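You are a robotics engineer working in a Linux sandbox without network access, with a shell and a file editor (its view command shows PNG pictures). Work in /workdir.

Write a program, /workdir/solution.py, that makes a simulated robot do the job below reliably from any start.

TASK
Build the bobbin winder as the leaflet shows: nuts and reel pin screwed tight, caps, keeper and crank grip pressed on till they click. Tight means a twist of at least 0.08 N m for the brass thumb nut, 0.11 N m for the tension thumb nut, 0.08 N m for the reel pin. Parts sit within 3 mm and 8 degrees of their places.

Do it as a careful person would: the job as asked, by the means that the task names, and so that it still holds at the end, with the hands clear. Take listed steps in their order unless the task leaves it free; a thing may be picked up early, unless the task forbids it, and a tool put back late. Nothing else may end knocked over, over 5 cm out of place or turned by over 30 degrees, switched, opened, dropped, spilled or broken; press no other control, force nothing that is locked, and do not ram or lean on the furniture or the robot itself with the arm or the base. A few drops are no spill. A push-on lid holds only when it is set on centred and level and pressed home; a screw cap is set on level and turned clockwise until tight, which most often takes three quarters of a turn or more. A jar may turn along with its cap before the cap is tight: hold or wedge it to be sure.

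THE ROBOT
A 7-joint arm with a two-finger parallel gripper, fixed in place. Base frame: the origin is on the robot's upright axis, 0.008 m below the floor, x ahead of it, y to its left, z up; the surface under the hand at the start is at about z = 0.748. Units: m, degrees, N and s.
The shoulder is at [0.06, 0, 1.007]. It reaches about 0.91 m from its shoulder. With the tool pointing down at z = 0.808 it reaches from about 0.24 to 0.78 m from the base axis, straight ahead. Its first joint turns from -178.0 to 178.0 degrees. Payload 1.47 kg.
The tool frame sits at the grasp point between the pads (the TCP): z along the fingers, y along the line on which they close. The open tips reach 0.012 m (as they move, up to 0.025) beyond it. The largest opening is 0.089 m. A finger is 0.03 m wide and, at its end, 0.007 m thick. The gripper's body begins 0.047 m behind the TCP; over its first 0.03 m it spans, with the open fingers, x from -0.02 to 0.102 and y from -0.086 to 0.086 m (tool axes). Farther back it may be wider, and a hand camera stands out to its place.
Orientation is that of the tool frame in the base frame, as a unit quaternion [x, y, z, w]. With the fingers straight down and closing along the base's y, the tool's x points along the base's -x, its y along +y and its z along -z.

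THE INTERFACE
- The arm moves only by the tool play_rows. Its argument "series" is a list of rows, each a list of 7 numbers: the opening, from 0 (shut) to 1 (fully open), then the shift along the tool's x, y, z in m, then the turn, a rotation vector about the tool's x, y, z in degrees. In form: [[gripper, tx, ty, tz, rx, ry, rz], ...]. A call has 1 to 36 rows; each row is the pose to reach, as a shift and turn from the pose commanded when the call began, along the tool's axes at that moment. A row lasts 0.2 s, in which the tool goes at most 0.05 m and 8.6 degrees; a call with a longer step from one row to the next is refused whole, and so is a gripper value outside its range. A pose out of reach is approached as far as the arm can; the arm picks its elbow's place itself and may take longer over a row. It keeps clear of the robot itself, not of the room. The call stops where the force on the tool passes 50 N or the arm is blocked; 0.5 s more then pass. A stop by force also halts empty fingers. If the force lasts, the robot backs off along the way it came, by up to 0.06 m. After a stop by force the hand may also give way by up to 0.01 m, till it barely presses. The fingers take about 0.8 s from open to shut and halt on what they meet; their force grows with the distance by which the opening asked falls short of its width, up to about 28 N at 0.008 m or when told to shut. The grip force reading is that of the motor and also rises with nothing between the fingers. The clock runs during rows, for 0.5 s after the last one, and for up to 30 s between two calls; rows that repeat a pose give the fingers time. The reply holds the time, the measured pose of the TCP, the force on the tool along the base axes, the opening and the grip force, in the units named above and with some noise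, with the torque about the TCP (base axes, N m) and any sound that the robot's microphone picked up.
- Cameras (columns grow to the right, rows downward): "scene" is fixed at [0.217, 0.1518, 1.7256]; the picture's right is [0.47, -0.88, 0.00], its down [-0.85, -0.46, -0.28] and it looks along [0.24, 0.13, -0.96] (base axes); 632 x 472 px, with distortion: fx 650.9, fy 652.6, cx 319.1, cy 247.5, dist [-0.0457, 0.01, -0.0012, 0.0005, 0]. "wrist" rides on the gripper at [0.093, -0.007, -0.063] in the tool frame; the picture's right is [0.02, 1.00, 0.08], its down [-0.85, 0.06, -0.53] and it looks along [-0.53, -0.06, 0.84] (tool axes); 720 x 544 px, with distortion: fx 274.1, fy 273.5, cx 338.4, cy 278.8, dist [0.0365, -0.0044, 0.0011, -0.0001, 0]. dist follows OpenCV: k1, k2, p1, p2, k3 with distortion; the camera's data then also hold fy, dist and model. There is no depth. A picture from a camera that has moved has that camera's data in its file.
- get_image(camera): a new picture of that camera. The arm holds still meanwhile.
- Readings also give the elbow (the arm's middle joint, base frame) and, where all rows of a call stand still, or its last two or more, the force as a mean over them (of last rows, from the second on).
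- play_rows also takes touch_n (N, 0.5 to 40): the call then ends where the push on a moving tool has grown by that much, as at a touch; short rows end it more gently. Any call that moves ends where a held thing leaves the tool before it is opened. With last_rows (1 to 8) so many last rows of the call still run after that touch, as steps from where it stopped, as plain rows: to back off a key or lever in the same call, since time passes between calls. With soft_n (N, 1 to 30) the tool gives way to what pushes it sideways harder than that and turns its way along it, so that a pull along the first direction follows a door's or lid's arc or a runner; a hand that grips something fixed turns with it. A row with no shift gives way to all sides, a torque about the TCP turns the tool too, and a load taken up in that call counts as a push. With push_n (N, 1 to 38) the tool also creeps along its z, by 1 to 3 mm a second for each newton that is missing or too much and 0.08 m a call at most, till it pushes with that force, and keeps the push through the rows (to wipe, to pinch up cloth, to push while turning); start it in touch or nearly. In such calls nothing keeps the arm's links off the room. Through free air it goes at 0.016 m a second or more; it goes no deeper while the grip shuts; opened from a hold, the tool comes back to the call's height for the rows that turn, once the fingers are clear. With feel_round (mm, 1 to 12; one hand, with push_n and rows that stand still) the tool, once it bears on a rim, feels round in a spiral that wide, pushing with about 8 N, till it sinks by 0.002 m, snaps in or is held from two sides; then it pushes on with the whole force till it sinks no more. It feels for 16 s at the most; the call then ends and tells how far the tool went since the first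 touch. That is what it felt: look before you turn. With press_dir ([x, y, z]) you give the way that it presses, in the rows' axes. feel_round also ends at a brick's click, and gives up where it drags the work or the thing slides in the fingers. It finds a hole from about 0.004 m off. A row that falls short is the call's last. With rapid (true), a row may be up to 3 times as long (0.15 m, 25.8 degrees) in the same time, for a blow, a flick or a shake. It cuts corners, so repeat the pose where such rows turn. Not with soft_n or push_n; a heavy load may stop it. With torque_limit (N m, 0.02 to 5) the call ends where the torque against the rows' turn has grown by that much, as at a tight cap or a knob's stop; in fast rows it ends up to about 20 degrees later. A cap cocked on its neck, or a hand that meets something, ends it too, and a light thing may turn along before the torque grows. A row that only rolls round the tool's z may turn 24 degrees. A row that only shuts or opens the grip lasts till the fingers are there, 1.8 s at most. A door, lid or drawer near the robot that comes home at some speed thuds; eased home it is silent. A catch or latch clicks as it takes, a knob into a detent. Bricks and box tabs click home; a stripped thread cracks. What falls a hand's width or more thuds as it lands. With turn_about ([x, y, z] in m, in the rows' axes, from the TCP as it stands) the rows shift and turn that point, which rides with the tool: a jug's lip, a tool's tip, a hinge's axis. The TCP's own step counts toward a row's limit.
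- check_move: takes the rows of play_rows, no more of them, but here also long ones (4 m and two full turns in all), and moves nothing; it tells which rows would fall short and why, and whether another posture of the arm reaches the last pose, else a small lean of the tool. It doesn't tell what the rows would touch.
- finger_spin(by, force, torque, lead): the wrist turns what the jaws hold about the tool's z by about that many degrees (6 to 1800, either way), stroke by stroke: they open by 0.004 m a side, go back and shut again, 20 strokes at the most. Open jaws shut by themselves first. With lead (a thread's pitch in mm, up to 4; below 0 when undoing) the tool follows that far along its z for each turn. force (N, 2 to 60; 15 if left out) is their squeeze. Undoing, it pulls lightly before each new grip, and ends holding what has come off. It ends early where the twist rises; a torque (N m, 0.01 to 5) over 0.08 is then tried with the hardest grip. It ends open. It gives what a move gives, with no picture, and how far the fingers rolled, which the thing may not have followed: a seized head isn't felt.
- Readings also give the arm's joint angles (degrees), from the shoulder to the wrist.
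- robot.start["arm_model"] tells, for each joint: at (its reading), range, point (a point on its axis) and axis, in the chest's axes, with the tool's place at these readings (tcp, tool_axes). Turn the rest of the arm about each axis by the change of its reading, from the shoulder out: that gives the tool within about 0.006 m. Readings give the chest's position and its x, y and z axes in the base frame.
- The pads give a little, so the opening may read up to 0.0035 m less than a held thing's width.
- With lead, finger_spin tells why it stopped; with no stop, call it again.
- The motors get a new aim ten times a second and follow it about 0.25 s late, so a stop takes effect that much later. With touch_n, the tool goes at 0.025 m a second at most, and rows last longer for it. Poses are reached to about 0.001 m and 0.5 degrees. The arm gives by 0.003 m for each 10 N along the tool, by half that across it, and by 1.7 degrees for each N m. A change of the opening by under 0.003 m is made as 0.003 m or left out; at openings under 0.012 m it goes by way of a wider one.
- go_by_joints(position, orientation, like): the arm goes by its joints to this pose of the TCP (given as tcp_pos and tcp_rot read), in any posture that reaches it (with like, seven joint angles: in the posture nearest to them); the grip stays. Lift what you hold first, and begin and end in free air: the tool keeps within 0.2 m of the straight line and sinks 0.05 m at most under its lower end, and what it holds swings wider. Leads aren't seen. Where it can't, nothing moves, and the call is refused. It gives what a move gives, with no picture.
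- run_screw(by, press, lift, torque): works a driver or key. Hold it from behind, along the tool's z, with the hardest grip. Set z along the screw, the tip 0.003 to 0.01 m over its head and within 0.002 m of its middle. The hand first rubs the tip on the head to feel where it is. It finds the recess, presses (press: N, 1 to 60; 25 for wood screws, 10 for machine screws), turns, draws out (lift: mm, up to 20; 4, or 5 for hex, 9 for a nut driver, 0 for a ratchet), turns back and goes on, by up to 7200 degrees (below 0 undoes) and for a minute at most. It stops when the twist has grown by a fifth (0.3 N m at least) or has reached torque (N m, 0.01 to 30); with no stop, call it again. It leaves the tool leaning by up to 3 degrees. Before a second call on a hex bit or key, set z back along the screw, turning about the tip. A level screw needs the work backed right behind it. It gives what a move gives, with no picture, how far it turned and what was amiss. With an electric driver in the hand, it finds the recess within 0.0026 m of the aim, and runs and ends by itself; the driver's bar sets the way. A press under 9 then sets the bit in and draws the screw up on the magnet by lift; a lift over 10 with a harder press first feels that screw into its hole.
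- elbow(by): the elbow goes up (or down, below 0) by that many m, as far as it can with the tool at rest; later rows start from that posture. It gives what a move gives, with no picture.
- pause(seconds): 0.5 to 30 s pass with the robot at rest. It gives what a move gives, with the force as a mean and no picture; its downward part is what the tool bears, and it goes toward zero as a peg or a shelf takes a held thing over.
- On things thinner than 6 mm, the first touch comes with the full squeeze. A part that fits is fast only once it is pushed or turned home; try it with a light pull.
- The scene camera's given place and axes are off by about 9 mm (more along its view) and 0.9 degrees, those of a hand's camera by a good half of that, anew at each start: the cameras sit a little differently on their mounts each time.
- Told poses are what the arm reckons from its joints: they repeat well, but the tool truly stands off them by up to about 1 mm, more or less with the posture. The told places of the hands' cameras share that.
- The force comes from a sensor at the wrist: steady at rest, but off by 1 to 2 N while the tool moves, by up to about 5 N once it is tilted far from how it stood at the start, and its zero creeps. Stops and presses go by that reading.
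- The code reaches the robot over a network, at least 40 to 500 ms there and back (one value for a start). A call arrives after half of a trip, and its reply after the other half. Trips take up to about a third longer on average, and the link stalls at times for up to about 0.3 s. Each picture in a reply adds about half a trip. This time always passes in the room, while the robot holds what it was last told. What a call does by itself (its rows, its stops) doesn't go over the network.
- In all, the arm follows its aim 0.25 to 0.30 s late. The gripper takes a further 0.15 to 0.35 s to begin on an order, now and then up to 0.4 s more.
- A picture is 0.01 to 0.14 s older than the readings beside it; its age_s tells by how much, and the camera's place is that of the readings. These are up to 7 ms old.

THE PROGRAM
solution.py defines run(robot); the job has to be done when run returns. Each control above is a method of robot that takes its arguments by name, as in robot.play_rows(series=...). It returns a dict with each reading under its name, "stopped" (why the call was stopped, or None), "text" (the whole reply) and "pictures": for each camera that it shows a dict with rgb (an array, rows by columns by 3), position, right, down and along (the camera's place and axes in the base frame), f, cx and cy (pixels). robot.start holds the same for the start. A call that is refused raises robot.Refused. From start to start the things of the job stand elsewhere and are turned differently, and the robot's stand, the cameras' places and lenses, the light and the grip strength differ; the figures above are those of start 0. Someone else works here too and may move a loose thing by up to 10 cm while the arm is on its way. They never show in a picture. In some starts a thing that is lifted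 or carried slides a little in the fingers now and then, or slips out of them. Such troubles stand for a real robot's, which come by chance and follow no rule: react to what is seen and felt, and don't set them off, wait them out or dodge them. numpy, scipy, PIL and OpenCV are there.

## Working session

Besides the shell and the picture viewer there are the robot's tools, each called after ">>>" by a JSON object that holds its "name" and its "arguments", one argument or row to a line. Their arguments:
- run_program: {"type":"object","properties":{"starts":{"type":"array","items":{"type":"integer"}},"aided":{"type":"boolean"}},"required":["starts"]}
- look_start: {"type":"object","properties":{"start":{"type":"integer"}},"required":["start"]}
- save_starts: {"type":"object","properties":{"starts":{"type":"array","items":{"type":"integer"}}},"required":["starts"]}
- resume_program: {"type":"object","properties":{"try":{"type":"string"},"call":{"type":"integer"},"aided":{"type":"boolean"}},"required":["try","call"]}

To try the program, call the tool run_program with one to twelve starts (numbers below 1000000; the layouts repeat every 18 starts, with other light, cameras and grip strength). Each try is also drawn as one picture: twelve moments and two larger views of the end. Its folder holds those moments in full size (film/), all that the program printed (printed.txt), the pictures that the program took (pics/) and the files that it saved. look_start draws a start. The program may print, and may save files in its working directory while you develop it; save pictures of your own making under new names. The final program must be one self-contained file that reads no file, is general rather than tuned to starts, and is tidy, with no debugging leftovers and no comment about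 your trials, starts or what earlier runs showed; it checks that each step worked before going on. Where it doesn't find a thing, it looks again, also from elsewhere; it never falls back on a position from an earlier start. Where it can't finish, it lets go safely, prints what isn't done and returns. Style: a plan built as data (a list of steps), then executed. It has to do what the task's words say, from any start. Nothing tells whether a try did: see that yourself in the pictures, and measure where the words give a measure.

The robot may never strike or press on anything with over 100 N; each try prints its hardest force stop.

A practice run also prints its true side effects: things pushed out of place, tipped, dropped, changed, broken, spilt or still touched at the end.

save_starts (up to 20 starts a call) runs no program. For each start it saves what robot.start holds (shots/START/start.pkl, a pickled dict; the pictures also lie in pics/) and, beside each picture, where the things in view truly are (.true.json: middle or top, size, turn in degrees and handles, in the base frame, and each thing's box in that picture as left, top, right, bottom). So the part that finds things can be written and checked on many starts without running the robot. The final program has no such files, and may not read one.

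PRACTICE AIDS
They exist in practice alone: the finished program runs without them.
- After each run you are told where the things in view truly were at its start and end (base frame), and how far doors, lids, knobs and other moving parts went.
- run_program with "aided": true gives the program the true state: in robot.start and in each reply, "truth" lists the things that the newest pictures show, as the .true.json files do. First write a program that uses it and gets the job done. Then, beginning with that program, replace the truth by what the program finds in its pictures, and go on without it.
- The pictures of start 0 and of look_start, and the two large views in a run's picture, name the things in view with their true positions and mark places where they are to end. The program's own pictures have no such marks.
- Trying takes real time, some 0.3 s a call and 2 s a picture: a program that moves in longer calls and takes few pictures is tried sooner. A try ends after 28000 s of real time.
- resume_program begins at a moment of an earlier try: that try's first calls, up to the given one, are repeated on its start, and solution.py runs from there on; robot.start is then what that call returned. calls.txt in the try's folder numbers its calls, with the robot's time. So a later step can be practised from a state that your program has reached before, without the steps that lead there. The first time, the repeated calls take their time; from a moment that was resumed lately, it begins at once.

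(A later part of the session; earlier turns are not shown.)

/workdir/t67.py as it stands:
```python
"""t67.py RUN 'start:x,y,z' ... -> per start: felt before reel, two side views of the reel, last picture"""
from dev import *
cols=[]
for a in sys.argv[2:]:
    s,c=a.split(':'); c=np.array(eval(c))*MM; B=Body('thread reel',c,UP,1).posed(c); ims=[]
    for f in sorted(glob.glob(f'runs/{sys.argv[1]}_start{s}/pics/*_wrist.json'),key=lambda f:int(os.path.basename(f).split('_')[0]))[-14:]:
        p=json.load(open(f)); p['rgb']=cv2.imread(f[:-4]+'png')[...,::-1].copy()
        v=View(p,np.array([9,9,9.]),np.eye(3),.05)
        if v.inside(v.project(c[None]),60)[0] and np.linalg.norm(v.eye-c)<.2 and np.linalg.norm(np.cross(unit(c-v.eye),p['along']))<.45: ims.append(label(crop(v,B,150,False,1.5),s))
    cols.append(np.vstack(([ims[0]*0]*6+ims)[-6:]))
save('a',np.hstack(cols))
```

>>> {"name": "run_program", "arguments": {
  "starts": [3134,3135,3136,3137,3138,3139,3140,3141,3142,3143,3144,3145]
}}

```text
start 3134: the program ran to its end; ended at 1558 s after 718 calls; force stops 0; side effects: none; picture: runs/075_start3134/film.png
truly, at the start (base frame, m): winder base middle [0.396, -0.285, 0.761], turned -95.0 degrees; spacer collar middle [0.313, -0.179, 0.74], turned 142.0 degrees; spacer collar middle [0.336, -0.145, 0.74], turned 101.0 degrees; spacer collar middle [0.26, -0.004, 0.743], turned -35.0 degrees; hand wheel middle [0.506, -0.029, 0.755], turned 101.0 degrees; idler wheel middle [0.49, -0.22, 0.743], turned -19.0 degrees; spindle pulley middle [0.317, -0.24, 0.751], turned 95.0 degrees; bobbin middle [0.269, -0.3, 0.742], turned 24.0 degrees; tension disc middle [0.288, -0.462, 0.75], turned -112.0 degrees; tension disc middle [0.286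, -0.529, 0.75], turned -88.0 degrees; tension spring middle [0.304, -0.367, 0.742], turned 66.0 degrees; felt washer middle [0.399, -0.532, 0.75], turned 69.0 degrees; thread reel middle [0.229, -0.347, 0.759], turned 69.0 degrees; brass thumb nut middle [0.477, -0.38, 0.741], turned -114.0 degrees; crank grip middle [0.237, -0.244, 0.743], turned -87.0 degrees; idler cap middle [0.221, -0.025, 0.742], turned -54.0 degrees
truly, at the end (base frame, m): winder base middle [0.396, -0.285, 0.761], turned -95.0 degrees; spacer collar middle [0.395, -0.293, 0.753], turned -146.0 degrees; hand wheel middle [0.402, -0.217, 0.77], turned -92.0 degrees; idler wheel middle [0.398, -0.267, 0.764], turned -14.0 degrees; spindle pulley middle [0.395, -0.294, 0.773], turned 98.0 degrees; bobbin middle [0.396, -0.294, 0.775], turned 90.0 degrees; tension disc middle [0.375, -0.331, 0.759], turned -97.0 degrees; tension disc middle [0.375, -0.33, 0.762], turned -76.0 degrees; tension spring middle [0.375, -0.332, 0.769], turned 69.0 degrees; thread reel middle [0.405, -0.371, 0.794], turned 84.0 degrees; brass thumb nut middle [0.402, -0.217, 0.783], turned 107.0 degrees; crank grip middle [0.401, -0.239, 0.78], turned -41.0 degrees; idler cap middle [0.398, -0.267, 0.777], turned 179.0 degrees; bobbin keeper middle [0.395, -0.294, 0.787], turned -167.0 degrees; tension thumb nut middle [0.375, -0.331, 0.78], turned -97.0 degrees; reel cap middle [0.405, -0.371, 0.824], turned -15.0 degrees
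brass thumb nut: tight at 0.25 N m
tension thumb nut: tight at 0.28 N m
reel pin: tight at 0.16 N m
The bobbin winder is built.

start 3135: the program ran to its end; ended at 1594 s after 781 calls; force stops 0; side effects: none; picture: runs/075_start3135/film.png
truly, at the start (base frame, m): winder base middle [0.552, 0.218, 0.762], turned -42.0 degrees; spacer collar middle [0.45, 0.123, 0.74], turned 72.0 degrees; spacer collar middle [0.626, 0.313, 0.74], turned -136.0 degrees; spacer collar middle [0.328, 0.282, 0.746], turned 148.0 degrees; hand wheel middle [0.406, 0.433, 0.755], turned -83.0 degrees; idler wheel middle [0.286, 0.255, 0.749], turned -73.0 degrees; spindle pulley middle [0.391, 0.19, 0.753], turned -11.0 degrees; bobbin middle [0.452, 0.19, 0.742], turned 3.0 degrees; tension disc middle [0.62, 0.05, 0.751], turned -37.0 degrees; tension disc middle [0.67, 0.001, 0.751], turned 125.0 degrees; tension spring middle [0.713, -0.047, 0.743], turned -49.0 degrees; felt washer middle [0.752, 0.087, 0.752], turned -56.0 degrees; thread reel middle [0.684, 0.241, 0.76], turned 146.0 degrees; brass thumb nut middle [0.574, 0.329, 0.742], turned 72.0 degrees; crank grip middle [0.498, 0.101, 0.744], turned 11.0 degrees; idler cap middle [0.444, 0.345, 0.748], turned 3.0 degrees
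truly, at the end (base frame, m): winder base middle [0.551, 0.217, 0.762], turned -42.0 degrees; spacer collar middle [0.558, 0.211, 0.755], turned 109.0 degrees; hand wheel middle [0.498, 0.265, 0.772], turned -42.0 degrees; idler wheel middle [0.537, 0.23, 0.766], turned -124.0 degrees; spindle pulley middle [0.558, 0.211, 0.775], turned -68.0 degrees; bobbin middle [0.558, 0.211, 0.777], turned 40.0 degrees; tension disc middle [0.576, 0.17, 0.76], turned -27.0 degrees; tension disc middle [0.575, 0.171, 0.763], turned 145.0 degrees; thread reel middle [0.628, 0.17, 0.797], turned 134.0 degrees; brass thumb nut middle [0.498, 0.265, 0.786], turned -164.0 degrees; crank grip middle [0.516, 0.249, 0.782], turned -155.0 degrees; idler cap middle [0.537, 0.23, 0.78], turned -27.0 degrees; bobbin keeper middle [0.558, 0.211, 0.79], turned 15.0 degrees; tension thumb nut middle [0.576, 0.171, 0.783], turned -176.0 degrees; reel cap middle [0.628, 0.171, 0.828], turned 153.0 degrees; winder parts board middle [0.689, 0.071, 0.745], turned -44.0 degrees
spindle pulley: the spindle pulley slipped from the fingers
brass thumb nut: tight at 0.24 N m
bobbin keeper: the bobbin keeper is no longer where it was
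tension thumb nut: tight at 0.24 N m
reel pin: tight at 0.20 N m
The bobbin winder is built.

start 3136: the program ran to its end; ended at 1567 s after 737 calls; force stops 0; side effects: none; picture: runs/075_start3136/film.png
truly, at the start (base frame, m): winder base middle [0.448, 0.26, 0.765], turned 53.0 degrees; spacer collar middle [0.258, 0.378, 0.75], turned -43.0 degrees; spacer collar middle [0.44, 0.613, 0.744], turned 143.0 degrees; spacer collar middle [0.219, 0.359, 0.744], turned 90.0 degrees; hand wheel middle [0.47, 0.669, 0.753], turned 141.0 degrees; idler wheel middle [0.526, 0.403, 0.747], turned -170.0 degrees; spindle pulley middle [0.192, 0.435, 0.756], turned 54.0 degrees; bobbin middle [0.375, 0.435, 0.752], turned 138.0 degrees; tension disc middle [0.565, 0.125, 0.754], turned 126.0 degrees; tension disc middle [0.608, 0.075, 0.754], turned 143.0 degrees; tension spring middle [0.329, 0.325, 0.746], turned -46.0 degrees; felt washer middle [0.693, 0.147, 0.755], turned -56.0 degrees; thread reel middle [0.588, 0.361, 0.763], turned 156.0 degrees; brass thumb nut middle [0.487, 0.448, 0.746], turned 105.0 degrees; crank grip middle [0.239, 0.323, 0.747], turned -132.0 degrees; idler cap middle [0.648, 0.3, 0.746], turned -147.0 degrees
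truly, at the end (base frame, m): winder base middle [0.447, 0.26, 0.765], turned 53.0 degrees; spacer collar middle [0.452, 0.266, 0.757], turned 45.0 degrees; hand wheel middle [0.407, 0.206, 0.774], turned 50.0 degrees; idler wheel middle [0.436, 0.245, 0.768], turned -47.0 degrees; spindle pulley middle [0.452, 0.266, 0.777], turned -24.0 degrees; bobbin middle [0.452, 0.266, 0.778], turned 179.0 degrees; tension disc middle [0.489, 0.286, 0.763], turned 149.0 degrees; tension disc middle [0.489, 0.286, 0.766], turned 178.0 degrees; tension spring middle [0.489, 0.286, 0.773], turned -58.0 degrees; felt washer middle [0.484, 0.335, 0.773], turned -43.0 degrees; thread reel middle [0.485, 0.336, 0.798], turned 99.0 degrees; brass thumb nut middle [0.407, 0.206, 0.787], turned 87.0 degrees; crank grip middle [0.421, 0.223, 0.784], turned -129.0 degrees; idler cap middle [0.436, 0.245, 0.781], turned 147.0 degrees; bobbin keeper middle [0.452, 0.266, 0.791], turned -115.0 degrees; tension thumb nut middle [0.489, 0.286, 0.784], turned 116.0 degrees
brass thumb nut: tight at 0.26 N m
bobbin: the bobbin is no longer where it was
bobbin: the arm stopped short (stopped in row 16: the held thing left the tool; the commanded pose is now the measured one)
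tension thumb nut: tight at 0.23 N m
reel pin: tight at 0.18 N m
The bobbin winder is built.

start 3137: the program ran to its end; ended at 1753 s after 801 calls; force stops 0; side effects: none; picture: runs/075_start3137/film.png
truly, at the start (base frame, m): winder base middle [0.473, 0.189, 0.76], turned -51.0 degrees; spacer collar middle [0.314, 0.302, 0.746], turned 46.0 degrees; spacer collar middle [0.379, 0.158, 0.74], turned -134.0 degrees; spacer collar middle [0.261, 0.272, 0.746], turned -64.0 degrees; hand wheel middle [0.318, 0.402, 0.754], turned -71.0 degrees; idler wheel middle [0.494, 0.287, 0.743], turned -139.0 degrees; spindle pulley middle [0.336, 0.27, 0.757], turned 127.0 degrees; bobbin middle [0.58, -0.097, 0.747], turned -149.0 degrees; tension disc middle [0.571, 0.007, 0.75], turned -59.0 degrees; tension disc middle [0.611, -0.043, 0.75], turned -38.0 degrees; tension spring middle [0.744, 0.051, 0.748], turned 72.0 degrees; felt washer middle [0.695, 0.028, 0.75], turned 142.0 degrees; thread reel middle [0.584, 0.187, 0.758], turned 117.0 degrees; brass thumb nut middle [0.411, 0.408, 0.747], turned 108.0 degrees; crank grip middle [0.398, 0.463, 0.749], turned 111.0 degrees; idler cap middle [0.372, 0.103, 0.742], turned 103.0 degrees
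truly, at the end (base frame, m): winder base middle [0.472, 0.187, 0.76], turned -52.0 degrees; spacer collar middle [0.477, 0.181, 0.753], turned -84.0 degrees; hand wheel middle [0.432, 0.24, 0.769], turned -55.0 degrees; idler wheel middle [0.461, 0.201, 0.763], turned -141.0 degrees; spindle pulley middle [0.477, 0.181, 0.772], turned 141.0 degrees; bobbin middle [0.477, 0.181, 0.773], turned -81.0 degrees; tension disc middle [0.486, 0.142, 0.758], turned -20.0 degrees; tension disc middle [0.486, 0.141, 0.761], turned -23.0 degrees; tension spring middle [0.486, 0.141, 0.768], turned 15.0 degrees; felt washer middle [0.533, 0.132, 0.768], turned 148.0 degrees; thread reel middle [0.533, 0.133, 0.792], turned 115.0 degrees; brass thumb nut middle [0.432, 0.239, 0.781], turned 165.0 degrees; crank grip middle [0.445, 0.222, 0.779], turned 126.0 degrees; idler cap middle [0.461, 0.202, 0.776], turned 140.0 degrees; bobbin keeper middle [0.477, 0.181, 0.785], turned 140.0 degrees; tension thumb nut middle [0.486, 0.141, 0.779], turned 73.0 degrees
spindle pulley: the spindle pulley is no longer where it was
brass thumb nut: tight at 0.16 N m
tension thumb nut: tight at 0.24 N m
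reel pin: tight at 0.16 N m
The bobbin winder is built.

start 3138: the program ran to its end; ended at 1700 s after 676 calls; force stops 0; side effects: none; picture: runs/075_start3138/film.png
truly, at the start (base frame, m): winder base middle [0.494, 0.296, 0.757], turned -47.0 degrees; spacer collar middle [0.595, 0.087, 0.742], turned 142.0 degrees; spacer collar middle [0.497, 0.441, 0.735], turned 12.0 degrees; spacer collar middle [0.274, 0.252, 0.741], turned 17.0 degrees; hand wheel middle [0.35, 0.487, 0.751], turned 143.0 degrees; idler wheel middle [0.357, 0.275, 0.738], turned -45.0 degrees; spindle pulley middle [0.494, 0.135, 0.748], turned 32.0 degrees; bobbin middle [0.804, 0.242, 0.737], turned 53.0 degrees; tension disc middle [0.571, 0.108, 0.746], turned -35.0 degrees; tension disc middle [0.628, 0.069, 0.746], turned 154.0 degrees; tension spring middle [0.236, 0.338, 0.743], turned -52.0 degrees; felt washer middle [0.694, 0.167, 0.747], turned -26.0 degrees; thread reel middle [0.429, 0.223, 0.755], turned 133.0 degrees; brass thumb nut middle [0.59, 0.325, 0.737], turned -14.0 degrees; crank grip middle [0.404, 0.597, 0.738], turned -139.0 degrees; idler cap middle [0.302, 0.424, 0.743], turned -121.0 degrees
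truly, at the end (base frame, m): winder base middle [0.494, 0.296, 0.757], turned -46.0 degrees; spacer collar middle [0.5, 0.289, 0.75], turned 131.0 degrees; hand wheel middle [0.445, 0.348, 0.767], turned -47.0 degrees; idler wheel middle [0.481, 0.31, 0.761], turned -31.0 degrees; spindle pulley middle [0.5, 0.289, 0.77], turned 32.0 degrees; bobbin middle [0.5, 0.289, 0.772], turned 20.0 degrees; tension disc middle [0.515, 0.247, 0.755], turned -7.0 degrees; tension disc middle [0.515, 0.247, 0.758], turned -180.0 degrees; tension spring middle [0.516, 0.246, 0.766], turned -87.0 degrees; felt washer middle [0.567, 0.243, 0.766], turned -61.0 degrees; thread reel middle [0.566, 0.243, 0.792], turned 126.0 degrees; brass thumb nut middle [0.445, 0.348, 0.781], turned 34.0 degrees; crank grip middle [0.461, 0.331, 0.777], turned 41.0 degrees; idler cap middle [0.481, 0.31, 0.775], turned -99.0 degrees; bobbin keeper middle [0.5, 0.289, 0.785], turned 65.0 degrees; tension thumb nut middle [0.515, 0.247, 0.778], turned -153.0 degrees
spacer collar: the spacer collar is no longer where it was
brass thumb nut: tight at 0.19 N m
tension thumb nut: tight at 0.22 N m
reel pin: tight at 0.19 N m
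The bobbin winder is built.

start 3139: the program ran to its end; ended at 733 s after 250 calls; force stops 0; side effects: none; picture: runs/075_start3139/film.png
truly, at the start (base frame, m): winder base middle [0.48, 0.21, 0.773], turned -81.0 degrees; spacer collar middle [0.396, 0.109, 0.751], turned 54.0 degrees; spacer collar middle [0.373, 0.323, 0.751], turned -52.0 degrees; spacer collar middle [0.391, 0.257, 0.751], turned 44.0 degrees; hand wheel middle [0.463, 0.436, 0.767], turned 45.0 degrees; idler wheel middle [0.347, 0.385, 0.76], turned 80.0 degrees; spindle pulley middle [0.273, 0.147, 0.764], turned -79.0 degrees; bobbin middle [0.357, 0.185, 0.753], turned 43.0 degrees; tension disc middle [0.38, 0.033, 0.762], turned 102.0 degrees; tension disc middle [0.381, -0.038, 0.762], turned -71.0 degrees; tension spring middle [0.333, 0.098, 0.753], turned 176.0 degrees; felt washer middle [0.501, -0.035, 0.763], turned 117.0 degrees; thread reel middle [0.672, -0.025, 0.771], turned -70.0 degrees; brass thumb nut middle [0.44, 0.38, 0.759], turned 161.0 degrees; crank grip middle [0.304, 0.233, 0.754], turned 94.0 degrees; idler cap middle [0.307, 0.153, 0.753], turned 100.0 degrees
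truly, at the end (base frame, m): winder base middle [0.48, 0.21, 0.773], turned -81.0 degrees; spacer collar middle [0.479, 0.293, 0.768], turned 46.0 degrees; spacer collar middle [0.477, 0.23, 0.766], turned -103.0 degrees; spacer collar middle [0.468, 0.282, 0.766], turned 1.0 degrees; hand wheel middle [0.463, 0.436, 0.767], turned 45.0 degrees; idler wheel middle [0.347, 0.385, 0.76], turned 80.0 degrees; spindle pulley middle [0.273, 0.147, 0.764], turned -79.0 degrees; bobbin middle [0.357, 0.185, 0.753], turned 43.0 degrees; tension disc middle [0.38, 0.033, 0.762], turned 102.0 degrees; tension disc middle [0.381, -0.038, 0.762], turned -71.0 degrees; tension spring middle [0.333, 0.098, 0.753], turned 176.0 degrees; thread reel middle [0.672, -0.025, 0.771], turned -70.0 degrees; brass thumb nut middle [0.44, 0.38, 0.759], turned 161.0 degrees; crank grip middle [0.304, 0.233, 0.754], turned 94.0 degrees; idler cap middle [0.307, 0.153, 0.753], turned 100.0 degrees; bobbin keeper middle [0.558, 0.242, 0.754], turned 101.0 degrees
spacer collar: the arm stopped short (stopped in row 10: the held thing left the tool; the commanded pose is now the measured one)
spacer collar: the hand can't get at the spacer collar
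spacer collar: the hand can't get at the spacer collar
spacer collar: the hand can't get at the spacer collar
spacer collar: the hand can't get at the spacer collar
spacer collar: the hand can't get at the spacer collar
spacer collar: the hand can't get at the spacer collar
spacer collar: the hand can't get at the spacer collar
spacer collar: the hand can't get at the spacer collar
spacer collar: the hand can't get at the spacer collar
spacer collar: the hand can't get at the spacer collar
Stopped: the spacer collar could not be fitted. Not done: spacer collar, spindle pulley, hand wheel, idler wheel, brass thumb nut, idler cap, crank grip, bobbin, bobbin keeper, tension disc, tension disc, tension spring, tension thumb nut, reel pin, felt washer, thread reel, reel cap, the last look.

start 3140: the program ran to its end; ended at 2315 s after 924 calls; force stops 1, the hardest at 50 N; side effects: none; picture: runs/075_start3140/film.png
truly, at the start (base frame, m): winder base middle [0.417, -0.174, 0.771], turned 163.0 degrees; spacer collar middle [0.237, -0.091, 0.749], turned -9.0 degrees; spacer collar middle [0.241, -0.13, 0.749], turned 93.0 degrees; spacer collar middle [0.334, 0.045, 0.755], turned 4.0 degrees; hand wheel middle [0.518, 0.05, 0.764], turned 57.0 degrees; idler wheel middle [0.49, -0.278, 0.752], turned 129.0 degrees; spindle pulley middle [0.386, 0.018, 0.767], turned -25.0 degrees; bobbin middle [0.252, -0.461, 0.751], turned 150.0 degrees; tension disc middle [0.359, -0.38, 0.76], turned 89.0 degrees; tension disc middle [0.363, -0.45, 0.76], turned 77.0 degrees; tension spring middle [0.252, -0.32, 0.751], turned 66.0 degrees; felt washer middle [0.482, -0.443, 0.76], turned -104.0 degrees; thread reel middle [0.294, -0.29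, 0.769], turned 2.0 degrees; brass thumb nut middle [0.257, -0.181, 0.75], turned 10.0 degrees; crank grip middle [0.362, -0.026, 0.758], turned -58.0 degrees; idler cap middle [0.455, 0.047, 0.757], turned 85.0 degrees
truly, at the end (base frame, m): winder base middle [0.416, -0.173, 0.771], turned 164.0 degrees; spacer collar middle [0.407, -0.17, 0.763], turned -46.0 degrees; hand wheel middle [0.484, -0.193, 0.781], turned 164.0 degrees; idler wheel middle [0.435, -0.178, 0.774], turned 42.0 degrees; spindle pulley middle [0.407, -0.17, 0.783], turned -57.0 degrees; bobbin middle [0.407, -0.171, 0.785], turned 109.0 degrees; tension disc middle [0.374, -0.142, 0.769], turned 121.0 degrees; tension disc middle [0.374, -0.142, 0.772], turned 115.0 degrees; tension spring middle [0.375, -0.141, 0.779], turned 43.0 degrees; felt washer middle [0.326, -0.164, 0.78], turned -80.0 degrees; thread reel middle [0.327, -0.164, 0.806], turned 25.0 degrees; brass thumb nut middle [0.484, -0.193, 0.794], turned -39.0 degrees; crank grip middle [0.462, -0.186, 0.791], turned -158.0 degrees; idler cap middle [0.434, -0.178, 0.788], turned 59.0 degrees; bobbin keeper middle [0.407, -0.17, 0.798], turned -92.0 degrees; tension thumb nut middle [0.374, -0.141, 0.791], turned 50.0 degrees
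brass thumb nut: tight at 0.25 N m
tension thumb nut: tight at 0.22 N m
reel pin: tight at 0.18 N m
The bobbin winder is built.

start 3141: the program ran to its end; ended at 1464 s after 666 calls; force stops 0; side effects: none; picture: runs/075_start3141/film.png
truly, at the start (base frame, m): winder base middle [0.45, 0.29, 0.769], turned -49.0 degrees; spacer collar middle [0.42, 0.092, 0.748], turned 120.0 degrees; spacer collar middle [0.302, 0.239, 0.748], turned -93.0 degrees; spacer collar middle [0.509, 0.355, 0.748], turned 154.0 degrees; hand wheel middle [0.322, 0.472, 0.762], turned -100.0 degrees; idler wheel middle [0.261, 0.396, 0.757], turned 99.0 degrees; spindle pulley middle [0.224, 0.469, 0.76], turned 63.0 degrees; bobbin middle [0.749, 0.196, 0.75], turned 68.0 degrees; tension disc middle [0.523, 0.066, 0.758], turned 129.0 degrees; tension disc middle [0.572, 0.027, 0.758], turned -22.0 degrees; tension spring middle [0.319, 0.203, 0.75], turned 142.0 degrees; felt washer middle [0.641, 0.112, 0.759], turned 152.0 degrees; thread reel middle [0.607, 0.152, 0.772], turned 120.0 degrees; brass thumb nut middle [0.13, 0.315, 0.755], turned -175.0 degrees; crank grip middle [0.221, 0.379, 0.757], turned -71.0 degrees; idler cap middle [0.227, 0.415, 0.756], turned 175.0 degrees
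truly, at the end (base frame, m): winder base middle [0.448, 0.288, 0.769], turned -48.0 degrees; spacer collar middle [0.454, 0.282, 0.761], turned 154.0 degrees; hand wheel middle [0.404, 0.337, 0.777], turned -49.0 degrees; idler wheel middle [0.436, 0.301, 0.772], turned -139.0 degrees; spindle pulley middle [0.454, 0.282, 0.78], turned 54.0 degrees; bobbin middle [0.454, 0.282, 0.782], turned 148.0 degrees; tension disc middle [0.466, 0.243, 0.767], turned 162.0 degrees; tension disc middle [0.466, 0.243, 0.769], turned 9.0 degrees; tension spring middle [0.465, 0.244, 0.776], turned 150.0 degrees; felt washer middle [0.514, 0.238, 0.777], turned 153.0 degrees; thread reel middle [0.514, 0.239, 0.801], turned 133.0 degrees; brass thumb nut middle [0.404, 0.337, 0.79], turned -163.0 degrees; crank grip middle [0.418, 0.32, 0.787], turned -153.0 degrees; idler cap middle [0.436, 0.301, 0.784], turned -131.0 degrees; bobbin keeper middle [0.454, 0.282, 0.794], turned 162.0 degrees; tension thumb nut middle [0.466, 0.243, 0.787], turned 41.0 degrees
brass thumb nut: tight at 0.19 N m
tension thumb nut: tight at 0.22 N m
reel pin: tight at 0.17 N m
The bobbin winder is built.

start 3142: the program ran to its end; ended at 1561 s after 730 calls; force stops 0; side effects: none; picture: runs/075_start3142/film.png
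truly, at the start (base frame, m): winder base middle [0.419, -0.142, 0.773], turned -97.0 degrees; spacer collar middle [0.505, -0.051, 0.753], turned 71.0 degrees; spacer collar middle [0.257, 0.126, 0.753], turned -9.0 degrees; spacer collar middle [0.239, -0.229, 0.753], turned 136.0 degrees; hand wheel middle [0.459, 0.118, 0.767], turned -14.0 degrees; idler wheel middle [0.252, -0.086, 0.756], turned 145.0 degrees; spindle pulley middle [0.258, 0.161, 0.764], turned -158.0 degrees; bobbin middle [0.302, -0.294, 0.76], turned -73.0 degrees; tension disc middle [0.356, -0.308, 0.763], turned 88.0 degrees; tension disc middle [0.358, -0.371, 0.763], turned -87.0 degrees; tension spring middle [0.335, -0.216, 0.755], turned 124.0 degrees; felt washer middle [0.467, -0.368, 0.763], turned -77.0 degrees; thread reel middle [0.33, -0.172, 0.771], turned -70.0 degrees; brass thumb nut middle [0.362, -0.09, 0.754], turned 121.0 degrees; crank grip middle [0.463, -0.005, 0.756], turned -14.0 degrees; idler cap middle [0.251, -0.002, 0.755], turned -179.0 degrees
truly, at the end (base frame, m): winder base middle [0.419, -0.142, 0.773], turned -97.0 degrees; spacer collar middle [0.418, -0.15, 0.766], turned 91.0 degrees; hand wheel middle [0.427, -0.077, 0.782], turned -98.0 degrees; idler wheel middle [0.421, -0.124, 0.776], turned -153.0 degrees; spindle pulley middle [0.418, -0.15, 0.785], turned 144.0 degrees; bobbin middle [0.418, -0.15, 0.787], turned -11.0 degrees; tension disc middle [0.397, -0.185, 0.771], turned 124.0 degrees; tension disc middle [0.396, -0.185, 0.774], turned -66.0 degrees; tension spring middle [0.397, -0.187, 0.781], turned 141.0 degrees; felt washer middle [0.424, -0.224, 0.781], turned -113.0 degrees; thread reel middle [0.424, -0.225, 0.805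], turned -66.0 degrees; brass thumb nut middle [0.427, -0.077, 0.795], turned -171.0 degrees; crank grip middle [0.424, -0.098, 0.792], turned 76.0 degrees; idler cap middle [0.421, -0.124, 0.789], turned 73.0 degrees; bobbin keeper middle [0.418, -0.15, 0.798], turned 147.0 degrees; tension thumb nut middle [0.396, -0.185, 0.792], turned 20.0 degrees
brass thumb nut: tight at 0.17 N m
tension thumb nut: tight at 0.25 N m
reel pin: tight at 0.17 N m
The bobbin winder is built.

start 3143: the program ran to its end; ended at 1678 s after 784 calls; force stops 0; side effects: none; picture: runs/075_start3143/film.png
truly, at the start (base frame, m): winder base middle [0.481, 0.235, 0.77], turned -41.0 degrees; spacer collar middle [0.461, 0.375, 0.748], turned 97.0 degrees; spacer collar middle [0.216, 0.391, 0.751], turned -109.0 degrees; spacer collar middle [0.199, 0.266, 0.748], turned 168.0 degrees; hand wheel middle [0.289, 0.225, 0.76], turned 143.0 degrees; idler wheel middle [0.329, 0.143, 0.751], turned -63.0 degrees; spindle pulley middle [0.348, 0.332, 0.766], turned -58.0 degrees; bobbin middle [0.413, 0.09, 0.749], turned 127.0 degrees; tension disc middle [0.538, 0.05, 0.758], turned 146.0 degrees; tension disc middle [0.589, 0.002, 0.758], turned -38.0 degrees; tension spring middle [0.44, 0.126, 0.75], turned -163.0 degrees; felt washer middle [0.669, 0.089, 0.759], turned 155.0 degrees; thread reel middle [0.535, 0.308, 0.768], turned -88.0 degrees; brass thumb nut middle [0.373, 0.186, 0.749], turned -27.0 degrees; crank grip middle [0.284, 0.32, 0.756], turned -54.0 degrees; idler cap middle [0.595, 0.146, 0.756], turned -34.0 degrees
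truly, at the end (base frame, m): winder base middle [0.48, 0.235, 0.77], turned -41.0 degrees; spacer collar middle [0.487, 0.229, 0.762], turned 61.0 degrees; hand wheel middle [0.427, 0.282, 0.779], turned -40.0 degrees; idler wheel middle [0.466, 0.248, 0.773], turned -24.0 degrees; spindle pulley middle [0.487, 0.229, 0.782], turned -96.0 degrees; bobbin middle [0.487, 0.23, 0.784], turned 171.0 degrees; tension disc middle [0.505, 0.189, 0.768], turned 163.0 degrees; tension disc middle [0.505, 0.189, 0.771], turned -21.0 degrees; tension spring middle [0.505, 0.188, 0.778], turned -155.0 degrees; thread reel middle [0.558, 0.189, 0.804], turned -98.0 degrees; brass thumb nut middle [0.427, 0.282, 0.793], turned 174.0 degrees; crank grip middle [0.445, 0.267, 0.79], turned -73.0 degrees; idler cap middle [0.466, 0.248, 0.787], turned -8.0 degrees; bobbin keeper middle [0.487, 0.229, 0.797], turned -19.0 degrees; tension thumb nut middle [0.505, 0.189, 0.79], turned -10.0 degrees; reel cap middle [0.557, 0.189, 0.835], turned -7.0 degrees
brass thumb nut: tight at 0.16 N m
crank grip: the crank grip is no longer where it was
tension thumb nut: tight at 0.25 N m
reel pin: tight at 0.16 N m
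The bobbin winder is built.

start 3144: the program ran to its end; ended at 1744 s after 784 calls; force stops 0; side effects: none; picture: runs/075_start3144/film.png
truly, at the start (base frame, m): winder base middle [0.449, 0.315, 0.77], turned -44.0 degrees; spacer collar middle [0.328, 0.326, 0.749], turned -120.0 degrees; spacer collar middle [0.311, 0.387, 0.749], turned 159.0 degrees; spacer collar middle [0.26, 0.449, 0.755], turned -155.0 degrees; hand wheel middle [0.433, 0.464, 0.758], turned -46.0 degrees; idler wheel middle [0.244, 0.301, 0.752], turned 57.0 degrees; spindle pulley middle [0.358, 0.24, 0.761], turned 145.0 degrees; bobbin middle [0.473, 0.193, 0.751], turned 149.0 degrees; tension disc middle [0.495, 0.115, 0.759], turned -47.0 degrees; tension disc middle [0.545, 0.075, 0.759], turned -49.0 degrees; tension spring middle [0.568, 0.136, 0.757], turned -24.0 degrees; felt washer middle [0.615, 0.158, 0.76], turned -49.0 degrees; thread reel middle [0.373, 0.166, 0.768], turned -79.0 degrees; brass thumb nut middle [0.174, 0.433, 0.757], turned 110.0 degrees; crank grip middle [0.526, 0.352, 0.752], turned -4.0 degrees; idler cap middle [0.413, 0.242, 0.751], turned 107.0 degrees
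truly, at the end (base frame, m): winder base middle [0.449, 0.315, 0.77], turned -44.0 degrees; spacer collar middle [0.455, 0.31, 0.762], turned -164.0 degrees; hand wheel middle [0.402, 0.361, 0.778], turned -47.0 degrees; idler wheel middle [0.436, 0.327, 0.773], turned 63.0 degrees; spindle pulley middle [0.455, 0.309, 0.781], turned 143.0 degrees; bobbin middle [0.456, 0.31, 0.783], turned -178.0 degrees; tension disc middle [0.47, 0.271, 0.768], turned -29.0 degrees; tension disc middle [0.47, 0.271, 0.77], turned -31.0 degrees; tension spring middle [0.47, 0.271, 0.777], turned -11.0 degrees; thread reel middle [0.518, 0.27, 0.802], turned -73.0 degrees; brass thumb nut middle [0.402, 0.361, 0.791], turned 55.0 degrees; crank grip middle [0.417, 0.345, 0.788], turned 143.0 degrees; idler cap middle [0.436, 0.327, 0.785], turned 127.0 degrees; bobbin keeper middle [0.455, 0.309, 0.795], turned -64.0 degrees; tension thumb nut middle [0.47, 0.271, 0.788], turned 133.0 degrees; reel cap middle [0.518, 0.27, 0.83], turned -146.0 degrees
brass thumb nut: tight at 0.21 N m
bobbin: the bobbin is no longer where it was
tension thumb nut: tight at 0.21 N m
reel pin: tight at 0.17 N m
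The bobbin winder is built.

start 3145: the program ran to its end; ended at 1566 s after 741 calls; force stops 0; side effects: none; picture: runs/075_start3145/film.png
truly, at the start (base frame, m): winder base middle [0.504, 0.22, 0.758], turned -3.0 degrees; spacer collar middle [0.721, 0.519, 0.736], turned -40.0 degrees; spacer collar middle [0.611, 0.554, 0.736], turned -149.0 degrees; spacer collar middle [0.495, 0.322, 0.736], turned 103.0 degrees; hand wheel middle [0.491, 0.453, 0.752], turned -70.0 degrees; idler wheel middle [0.625, 0.364, 0.739], turned -59.0 degrees; spindle pulley middle [0.601, 0.435, 0.755], turned -151.0 degrees; bobbin middle [0.462, 0.36, 0.738], turned -7.0 degrees; tension disc middle [0.448, 0.067, 0.747], turned -94.0 degrees; tension disc middle [0.447, -0.003, 0.747], turned -73.0 degrees; tension spring middle [0.648, 0.244, 0.738], turned -13.0 degrees; felt washer middle [0.566, -0.005, 0.747], turned -74.0 degrees; thread reel middle [0.748, -0.019, 0.756], turned 126.0 degrees; brass thumb nut middle [0.569, 0.328, 0.738], turned -43.0 degrees; crank grip middle [0.661, 0.177, 0.739], turned -15.0 degrees; idler cap middle [0.447, 0.525, 0.744], turned 12.0 degrees
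truly, at the end (base frame, m): winder base middle [0.503, 0.22, 0.758], turned -3.0 degrees; spacer collar middle [0.512, 0.22, 0.75], turned -42.0 degrees; hand wheel middle [0.431, 0.224, 0.768], turned -4.0 degrees; idler wheel middle [0.484, 0.221, 0.762], turned -124.0 degrees; spindle pulley middle [0.512, 0.22, 0.771], turned -82.0 degrees; bobbin middle [0.512, 0.22, 0.773], turned 49.0 degrees; tension disc middle [0.552, 0.198, 0.756], turned -86.0 degrees; tension disc middle [0.551, 0.198, 0.759], turned -55.0 degrees; tension spring middle [0.551, 0.199, 0.767], turned -110.0 degrees; felt washer middle [0.592, 0.232, 0.767], turned -78.0 degrees; thread reel middle [0.592, 0.232, 0.793], turned -107.0 degrees; brass thumb nut middle [0.431, 0.224, 0.781], turned 1.0 degrees; crank grip middle [0.455, 0.223, 0.778], turned -6.0 degrees; idler cap middle [0.484, 0.221, 0.776], turned 18.0 degrees; bobbin keeper middle [0.512, 0.22, 0.786], turned 134.0 degrees; tension thumb nut middle [0.551, 0.199, 0.779], turned -122.0 degrees
brass thumb nut: tight at 0.16 N m
tension thumb nut: tight at 0.23 N m
reel pin: tight at 0.20 N m
The bobbin winder is built.
```

```bash
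cd /workdir && cmp solution.py sol_075.py && python3 t67.py 075 3134:405,-371,794 3135:628,170,797 3136:485,336,798 3137:533,133,792 3138:566,243,792 3140:327,-164,806 3141:514,239,801 3142:424,-225,805 3143:558,189,804 3144:518,270,802 3145:592,232,793; ls runs | tail -14; ls runs/075_start3139 runs/075_start3139/film
```

```text
073_start3127
074_start3127
075_start3134
075_start3135
075_start3136
075_start3137
075_start3138
075_start3139
075_start3140
075_start3141
075_start3142
075_start3143
075_start3144
075_start3145
runs/075_start3139:
calls.txt
film
film.png
pics
printed.txt
solution.py

runs/075_start3139/film:
00_0s.png
01_27s.png
02_48s.png
03_78s.png
04_139s.png
05_184s.png
06_225s.png
07_285s.png
08_382s.png
09_499s.png
10_591s.png
11_733s.png
```

```bash
cd /workdir && cat src/k_grasp.py
```

```text
# ---- Grasps ----

# Half the width of a pad.
PAD = 0.015
# How much wider than a part the fingers open to go round it.
SLACK = 0.010
# The least and the most that the hand can pitch close to the table.
PITCHES = (-60, 24)
# How far a part is lifted before it is carried.
LIFT = 0.025
# The stations of a stroke that slides a part over the table.
STROKE = np.linspace(0, 0.03, 11)
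Grasp = namedtuple("Grasp", "pose hold slack")


def grip_width(body):
    return 2 * body.band[0] * MM * body.scale


def fingers_round(body, slack=SLACK):
    return finger_boxes(grip_width(body) + slack, grip_width(body))


def tip_corners(body, slack=SLACK):
    """Points on the ends of the fingers, both shut on a part and opened round it."""
    half = grip_width(body) / 2 / MM + np.array([1, slack / 2 / MM + 8])
    return lattice((-15, 0, 15), np.r_[half, -half], [tip_reach(grip_width(body)) / MM])


def bounds(body):
    """A box round a body."""
    points = body.hull()
    return np.array([[points.min(0), points.max(0)]])


def leeway(hold):
    """The further room (mm) that a long part needs below it, in case it slides down between the fingers."""
    return max(hold.band[2] - hold.band[1] - 10, 0)


def room_for(hold):
    """A box round a carried part."""
    return bounds(hold) + [[0], [leeway(hold) * MM]] * UP


def squared(hold):
    """A part between the fingers as it lies once they have shut on it."""
    return hold.posed(hold.middle * [1, 0, 1], hold.axis * [1, 0, 1])


def pitch_for(hold, tilt=0.0):
    """The pitch of the hand, nearest to straight down, at which a held part has that tilt."""
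    upright = np.degrees(np.arctan2(-hold.axis[0], -hold.axis[2]))
    return min(wrap(upright + tilt), wrap(upright - tilt), key=abs)


def best_pitch(hold, tilt):
    """The nearest that the hand can come to that pitch close to the table."""
    return np.clip(pitch_for(hold, tilt), PITCHES[0] - 36 * hold.by_shaft, PITCHES[1])


def hover(grasp):
    """The pose short of a grasp from which the fingers slide round the part."""
    p, R = grasp.pose
    return p - R[:, 2] * (tip_reach(grip_width(grasp.hold)) - bounds(grasp.hold)[0, 0, 2] + 0.016), R


def lean_left(hold, tilt):
    """How far a held part stays from that tilt at the hand's best pitch, as a share of what it would fall back from."""
    lean = pitch_for(hold, tilt) - best_pitch(hold, tilt)
    return abs(lean / (tilt - np.degrees(np.arctan2(grip_width(hold), hold.height))))


def can_rest(hold, tilt):
    """Whether a held part can be set down at that tilt without the fingers touching down first."""
    tips, part = ((points @ facing(0, best_pitch(hold, tilt))[2]).min() for points in (tip_corners(hold), hold.hull()))
    return lean_left(hold, tilt) < 0.72 and tips > part - 0.0015 * (hold.height < 0.005)


def approaches(body, tilt):
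    """Yields the tool's axes, with a cost, in which a part can be taken so as to be set down at that tilt."""
    if 1 < body.tilt < 179:
        headings = {bearing(body.axis) + side + skew: abs(skew) / 4 for side in (0, 180) for skew in (0, -7, 7, -14, 14)}
    else:
        headings = dict.fromkeys(range(0, 360, 10), 0.0)
    for (heading, cost), pitch in itertools.product(headings.items(), range(PITCHES[0], PITCHES[1], 10)):
        R = facing(heading, pitch)
        lean = lean_left(body.within(0, R), tilt)
        if lean < 0.7:
            yield R, cost + 6 * lean + (pitch != 0) + max(pitch / 10, -pitch / 20)


def grasps_with(space, body, tilt, slack):
    """Yields the grasps for which the fingers open by that slack, the best first."""
    _, low, high = body.band
    half, tip, fingers = (high - low) / 2 * MM * body.scale, tip_reach(grip_width(body)), fingers_round(body, slack)
    seats = np.array([(x * MM, 0, tip - depth) for x in (0, -5, 5, -9, 9, -12, 12)
                      for depth in (half, *MM * np.array([-2, -1, 0, 0.5, 1, 2, 3, 4, 6, 8]))])
    R, costs = (np.array(column) for column in zip(*approaches(body, tilt)))
    p = body.at((low + high) / 2) - seats @ R.transpose(0, 2, 1)
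    band = seats[:, None] + np.linspace(-half, half, 21)[:, None] * (body.axis @ R)[:, None, None]
    margin = np.minimum(PAD - np.abs(band[..., 0]), tip - band[..., 2])
    covered = (margin > -1e-5).mean(-1) * 2 * half
    corners = p[:, :, None] + (tip_corners(body, slack) @ R.transpose(0, 2, 1))[:, None]
    above = (corners[..., 2] - space.ground(corners)).min(-1)
    fine = (covered > min(0.003, 0.8 * half)) & (margin.max(-1) > min(0.25 * slack, 0.8 * half)) & (above > 0.2 * MM)
    if body.tilt == 0:
        fine &= corners[..., 2].min(-1) > body.at(min(low - 0.1, max(low - 1, 1.2)))[2]
    by_an_edge = sum((corners[..., 2] < space.ground(corners, gap)).any(-1) for gap in (2.5 * MM, 5 * MM))
    costs = (3 * ramp(covered, min(2 * half, 0.010), 0) + ramp(margin.max(-1), 0.005, 0.002) + 2 * ramp(above, 1.3 * MM, 0)
             + 0.7 * by_an_edge + (np.abs(seats[:, 0]) + np.abs(tip - half - seats[:, 2]) / 2) / 0.015 + costs[:, None])
    costs = np.where(fine, costs, np.inf).reshape(len(R), 7, -1)
    turns, offsets = np.nonzero(np.isfinite(costs).any(2))
    depths = costs.argmin(2)[turns, offsets]
    p, R, costs = p[turns, offsets * costs.shape[2] + depths], R[turns], costs[turns, offsets, depths]
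    if not len(p):
        return
    q, fine = space.postures(p, R)
    waiting = [(costs[k] + space.awkwardness(q[[k]], 1.0)[0], k, False) for k in np.flatnonzero(fine)]
    heapq.heapify(waiting)
    while waiting:
        _, k, checked = heapq.heappop(waiting)
        grasp = Grasp((p[k], R[k]), squared(body.within(p[k], R[k])), slack)
        if not checked:
            room = space.clearance(p[[k]], R[[k]], fingers)[0] if can_rest(grasp.hold, tilt) else 0.0
            if room > 0.5 * MM:
                heapq.heappush(waiting, (costs[k] + space.awkwardness(q[[k]], room)[0], k, True))
        elif space.allows([*between(grasp.pose, hover(grasp), 0.015), (p[k] + LIFT * UP, R[k])], fingers, 0.5 * MM).all():
            yield grasp


def grasps(space, body, tilt=0):
    """Yields the ways in which the hand can take a part so as to set it down at that tilt, the best first."""
    for slack in (SLACK, 0.0039) if next(approaches(body, tilt), None) else ():
        yield from grasps_with(space, body, tilt, slack)


def ways_out(space, body):
    """The headings in which a part can be slid away from what hems it in, the best first."""
    points, costs = body.hull(), {}
    others = KDTree(space.points[space.points[:, 2] > points[:, 2].min(), :2])
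    for way in range(0, 360, 15):
        swept = points + np.outer(STROKE, level(way))[:, None]
        room = np.minimum(others.query(swept[..., :2])[0], space.from_tall_things(swept)).min(1)
        climb = (space.ground(swept) - swept[..., 2]).max(1)
        if room.min() > min(room[0] - MM, 2 * MM) and climb[3:].max() < 3 * MM:
            costs[way] = 0.2 * apart(swept[-1].mean(0), space.stands[0].place(-0.17, 0)) - min(room[-1], 0.025)
    return sorted(costs, key=costs.get)


def lowest_tip(R):
    """The way from the TCP to the middle of the lowest part of the shut finger tips."""
    return R @ [-(PAD - MM) * (R[2, 0] > 0.1), 0, tip_reach(0)]


def from_behind(space, body, way, R):
    """Where the TCP begins a stroke with the finger tips on the ground behind a part; None if the ground is uneven."""
    points = body.hull()
    line = np.r_[body.middle[:2], points[:, 2].min()] - lowest_tip(R) + np.outer(np.arange(-0.1, 0.01, 2 * MM), level(way))
    gaps = box_distances((np.vstack([points, points - 0.007 * UP]) - line[:, None]) @ R, finger_boxes(0))
    start = line[np.argmax(gaps < 1.5 * MM) - 1]
    tips = start + np.outer(STROKE, level(way))[:, None] + lattice((-15, 15), (-7, 7), [tip_reach(0) / MM]) @ R.T
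    above = (tips[..., 2] - space.ground(tips, 3 * MM)).min(1)
    return start if gaps[0] > 1.5 * MM and np.abs(above).max() < 2.5 * MM else None


def from_above(body, way, R):
    """Where the TCP begins a stroke with the finger tips on top of a part; None if it lies and can't roll that way."""
    points, along = body.hull(), level(way) @ body.axis
    start = points[points[:, 2] > points[:, 2].max() - MM].mean(0) - lowest_tip(R)
    if body.lies:
        return start - 0.6 * body.radius * (level(way) - along * body.axis) * [1, 1, 0] if abs(along) < 0.8 else None
    return start


def way_to_drag(space, body):
    """Poses in which the shut finger tips move a part away from what hems it in; None if they can't get at it."""
    ways = ways_out(space, body)
    manners = [(partial(from_behind, space), (90, -90, 0, 180)), (from_above, (0, 180, 90, -90, 45, -45, 135, -135))]
    for some_ways, (start_of, swings) in itertools.product((ways[:8], ways[8:]), manners):
        for way, pitch, swing in itertools.product(some_ways, (0, -20, -40), swings):
            R = facing(way + swing, pitch)
            start = start_of(body, way, R)
            if start is not None:
                poses = [(start + length * level(way), R) for length in STROKE]
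                if space.allows([*poses, (start + 0.015 * UP, R)], finger_boxes(0), 0.5 * MM).all():
                    return poses
    return None
```

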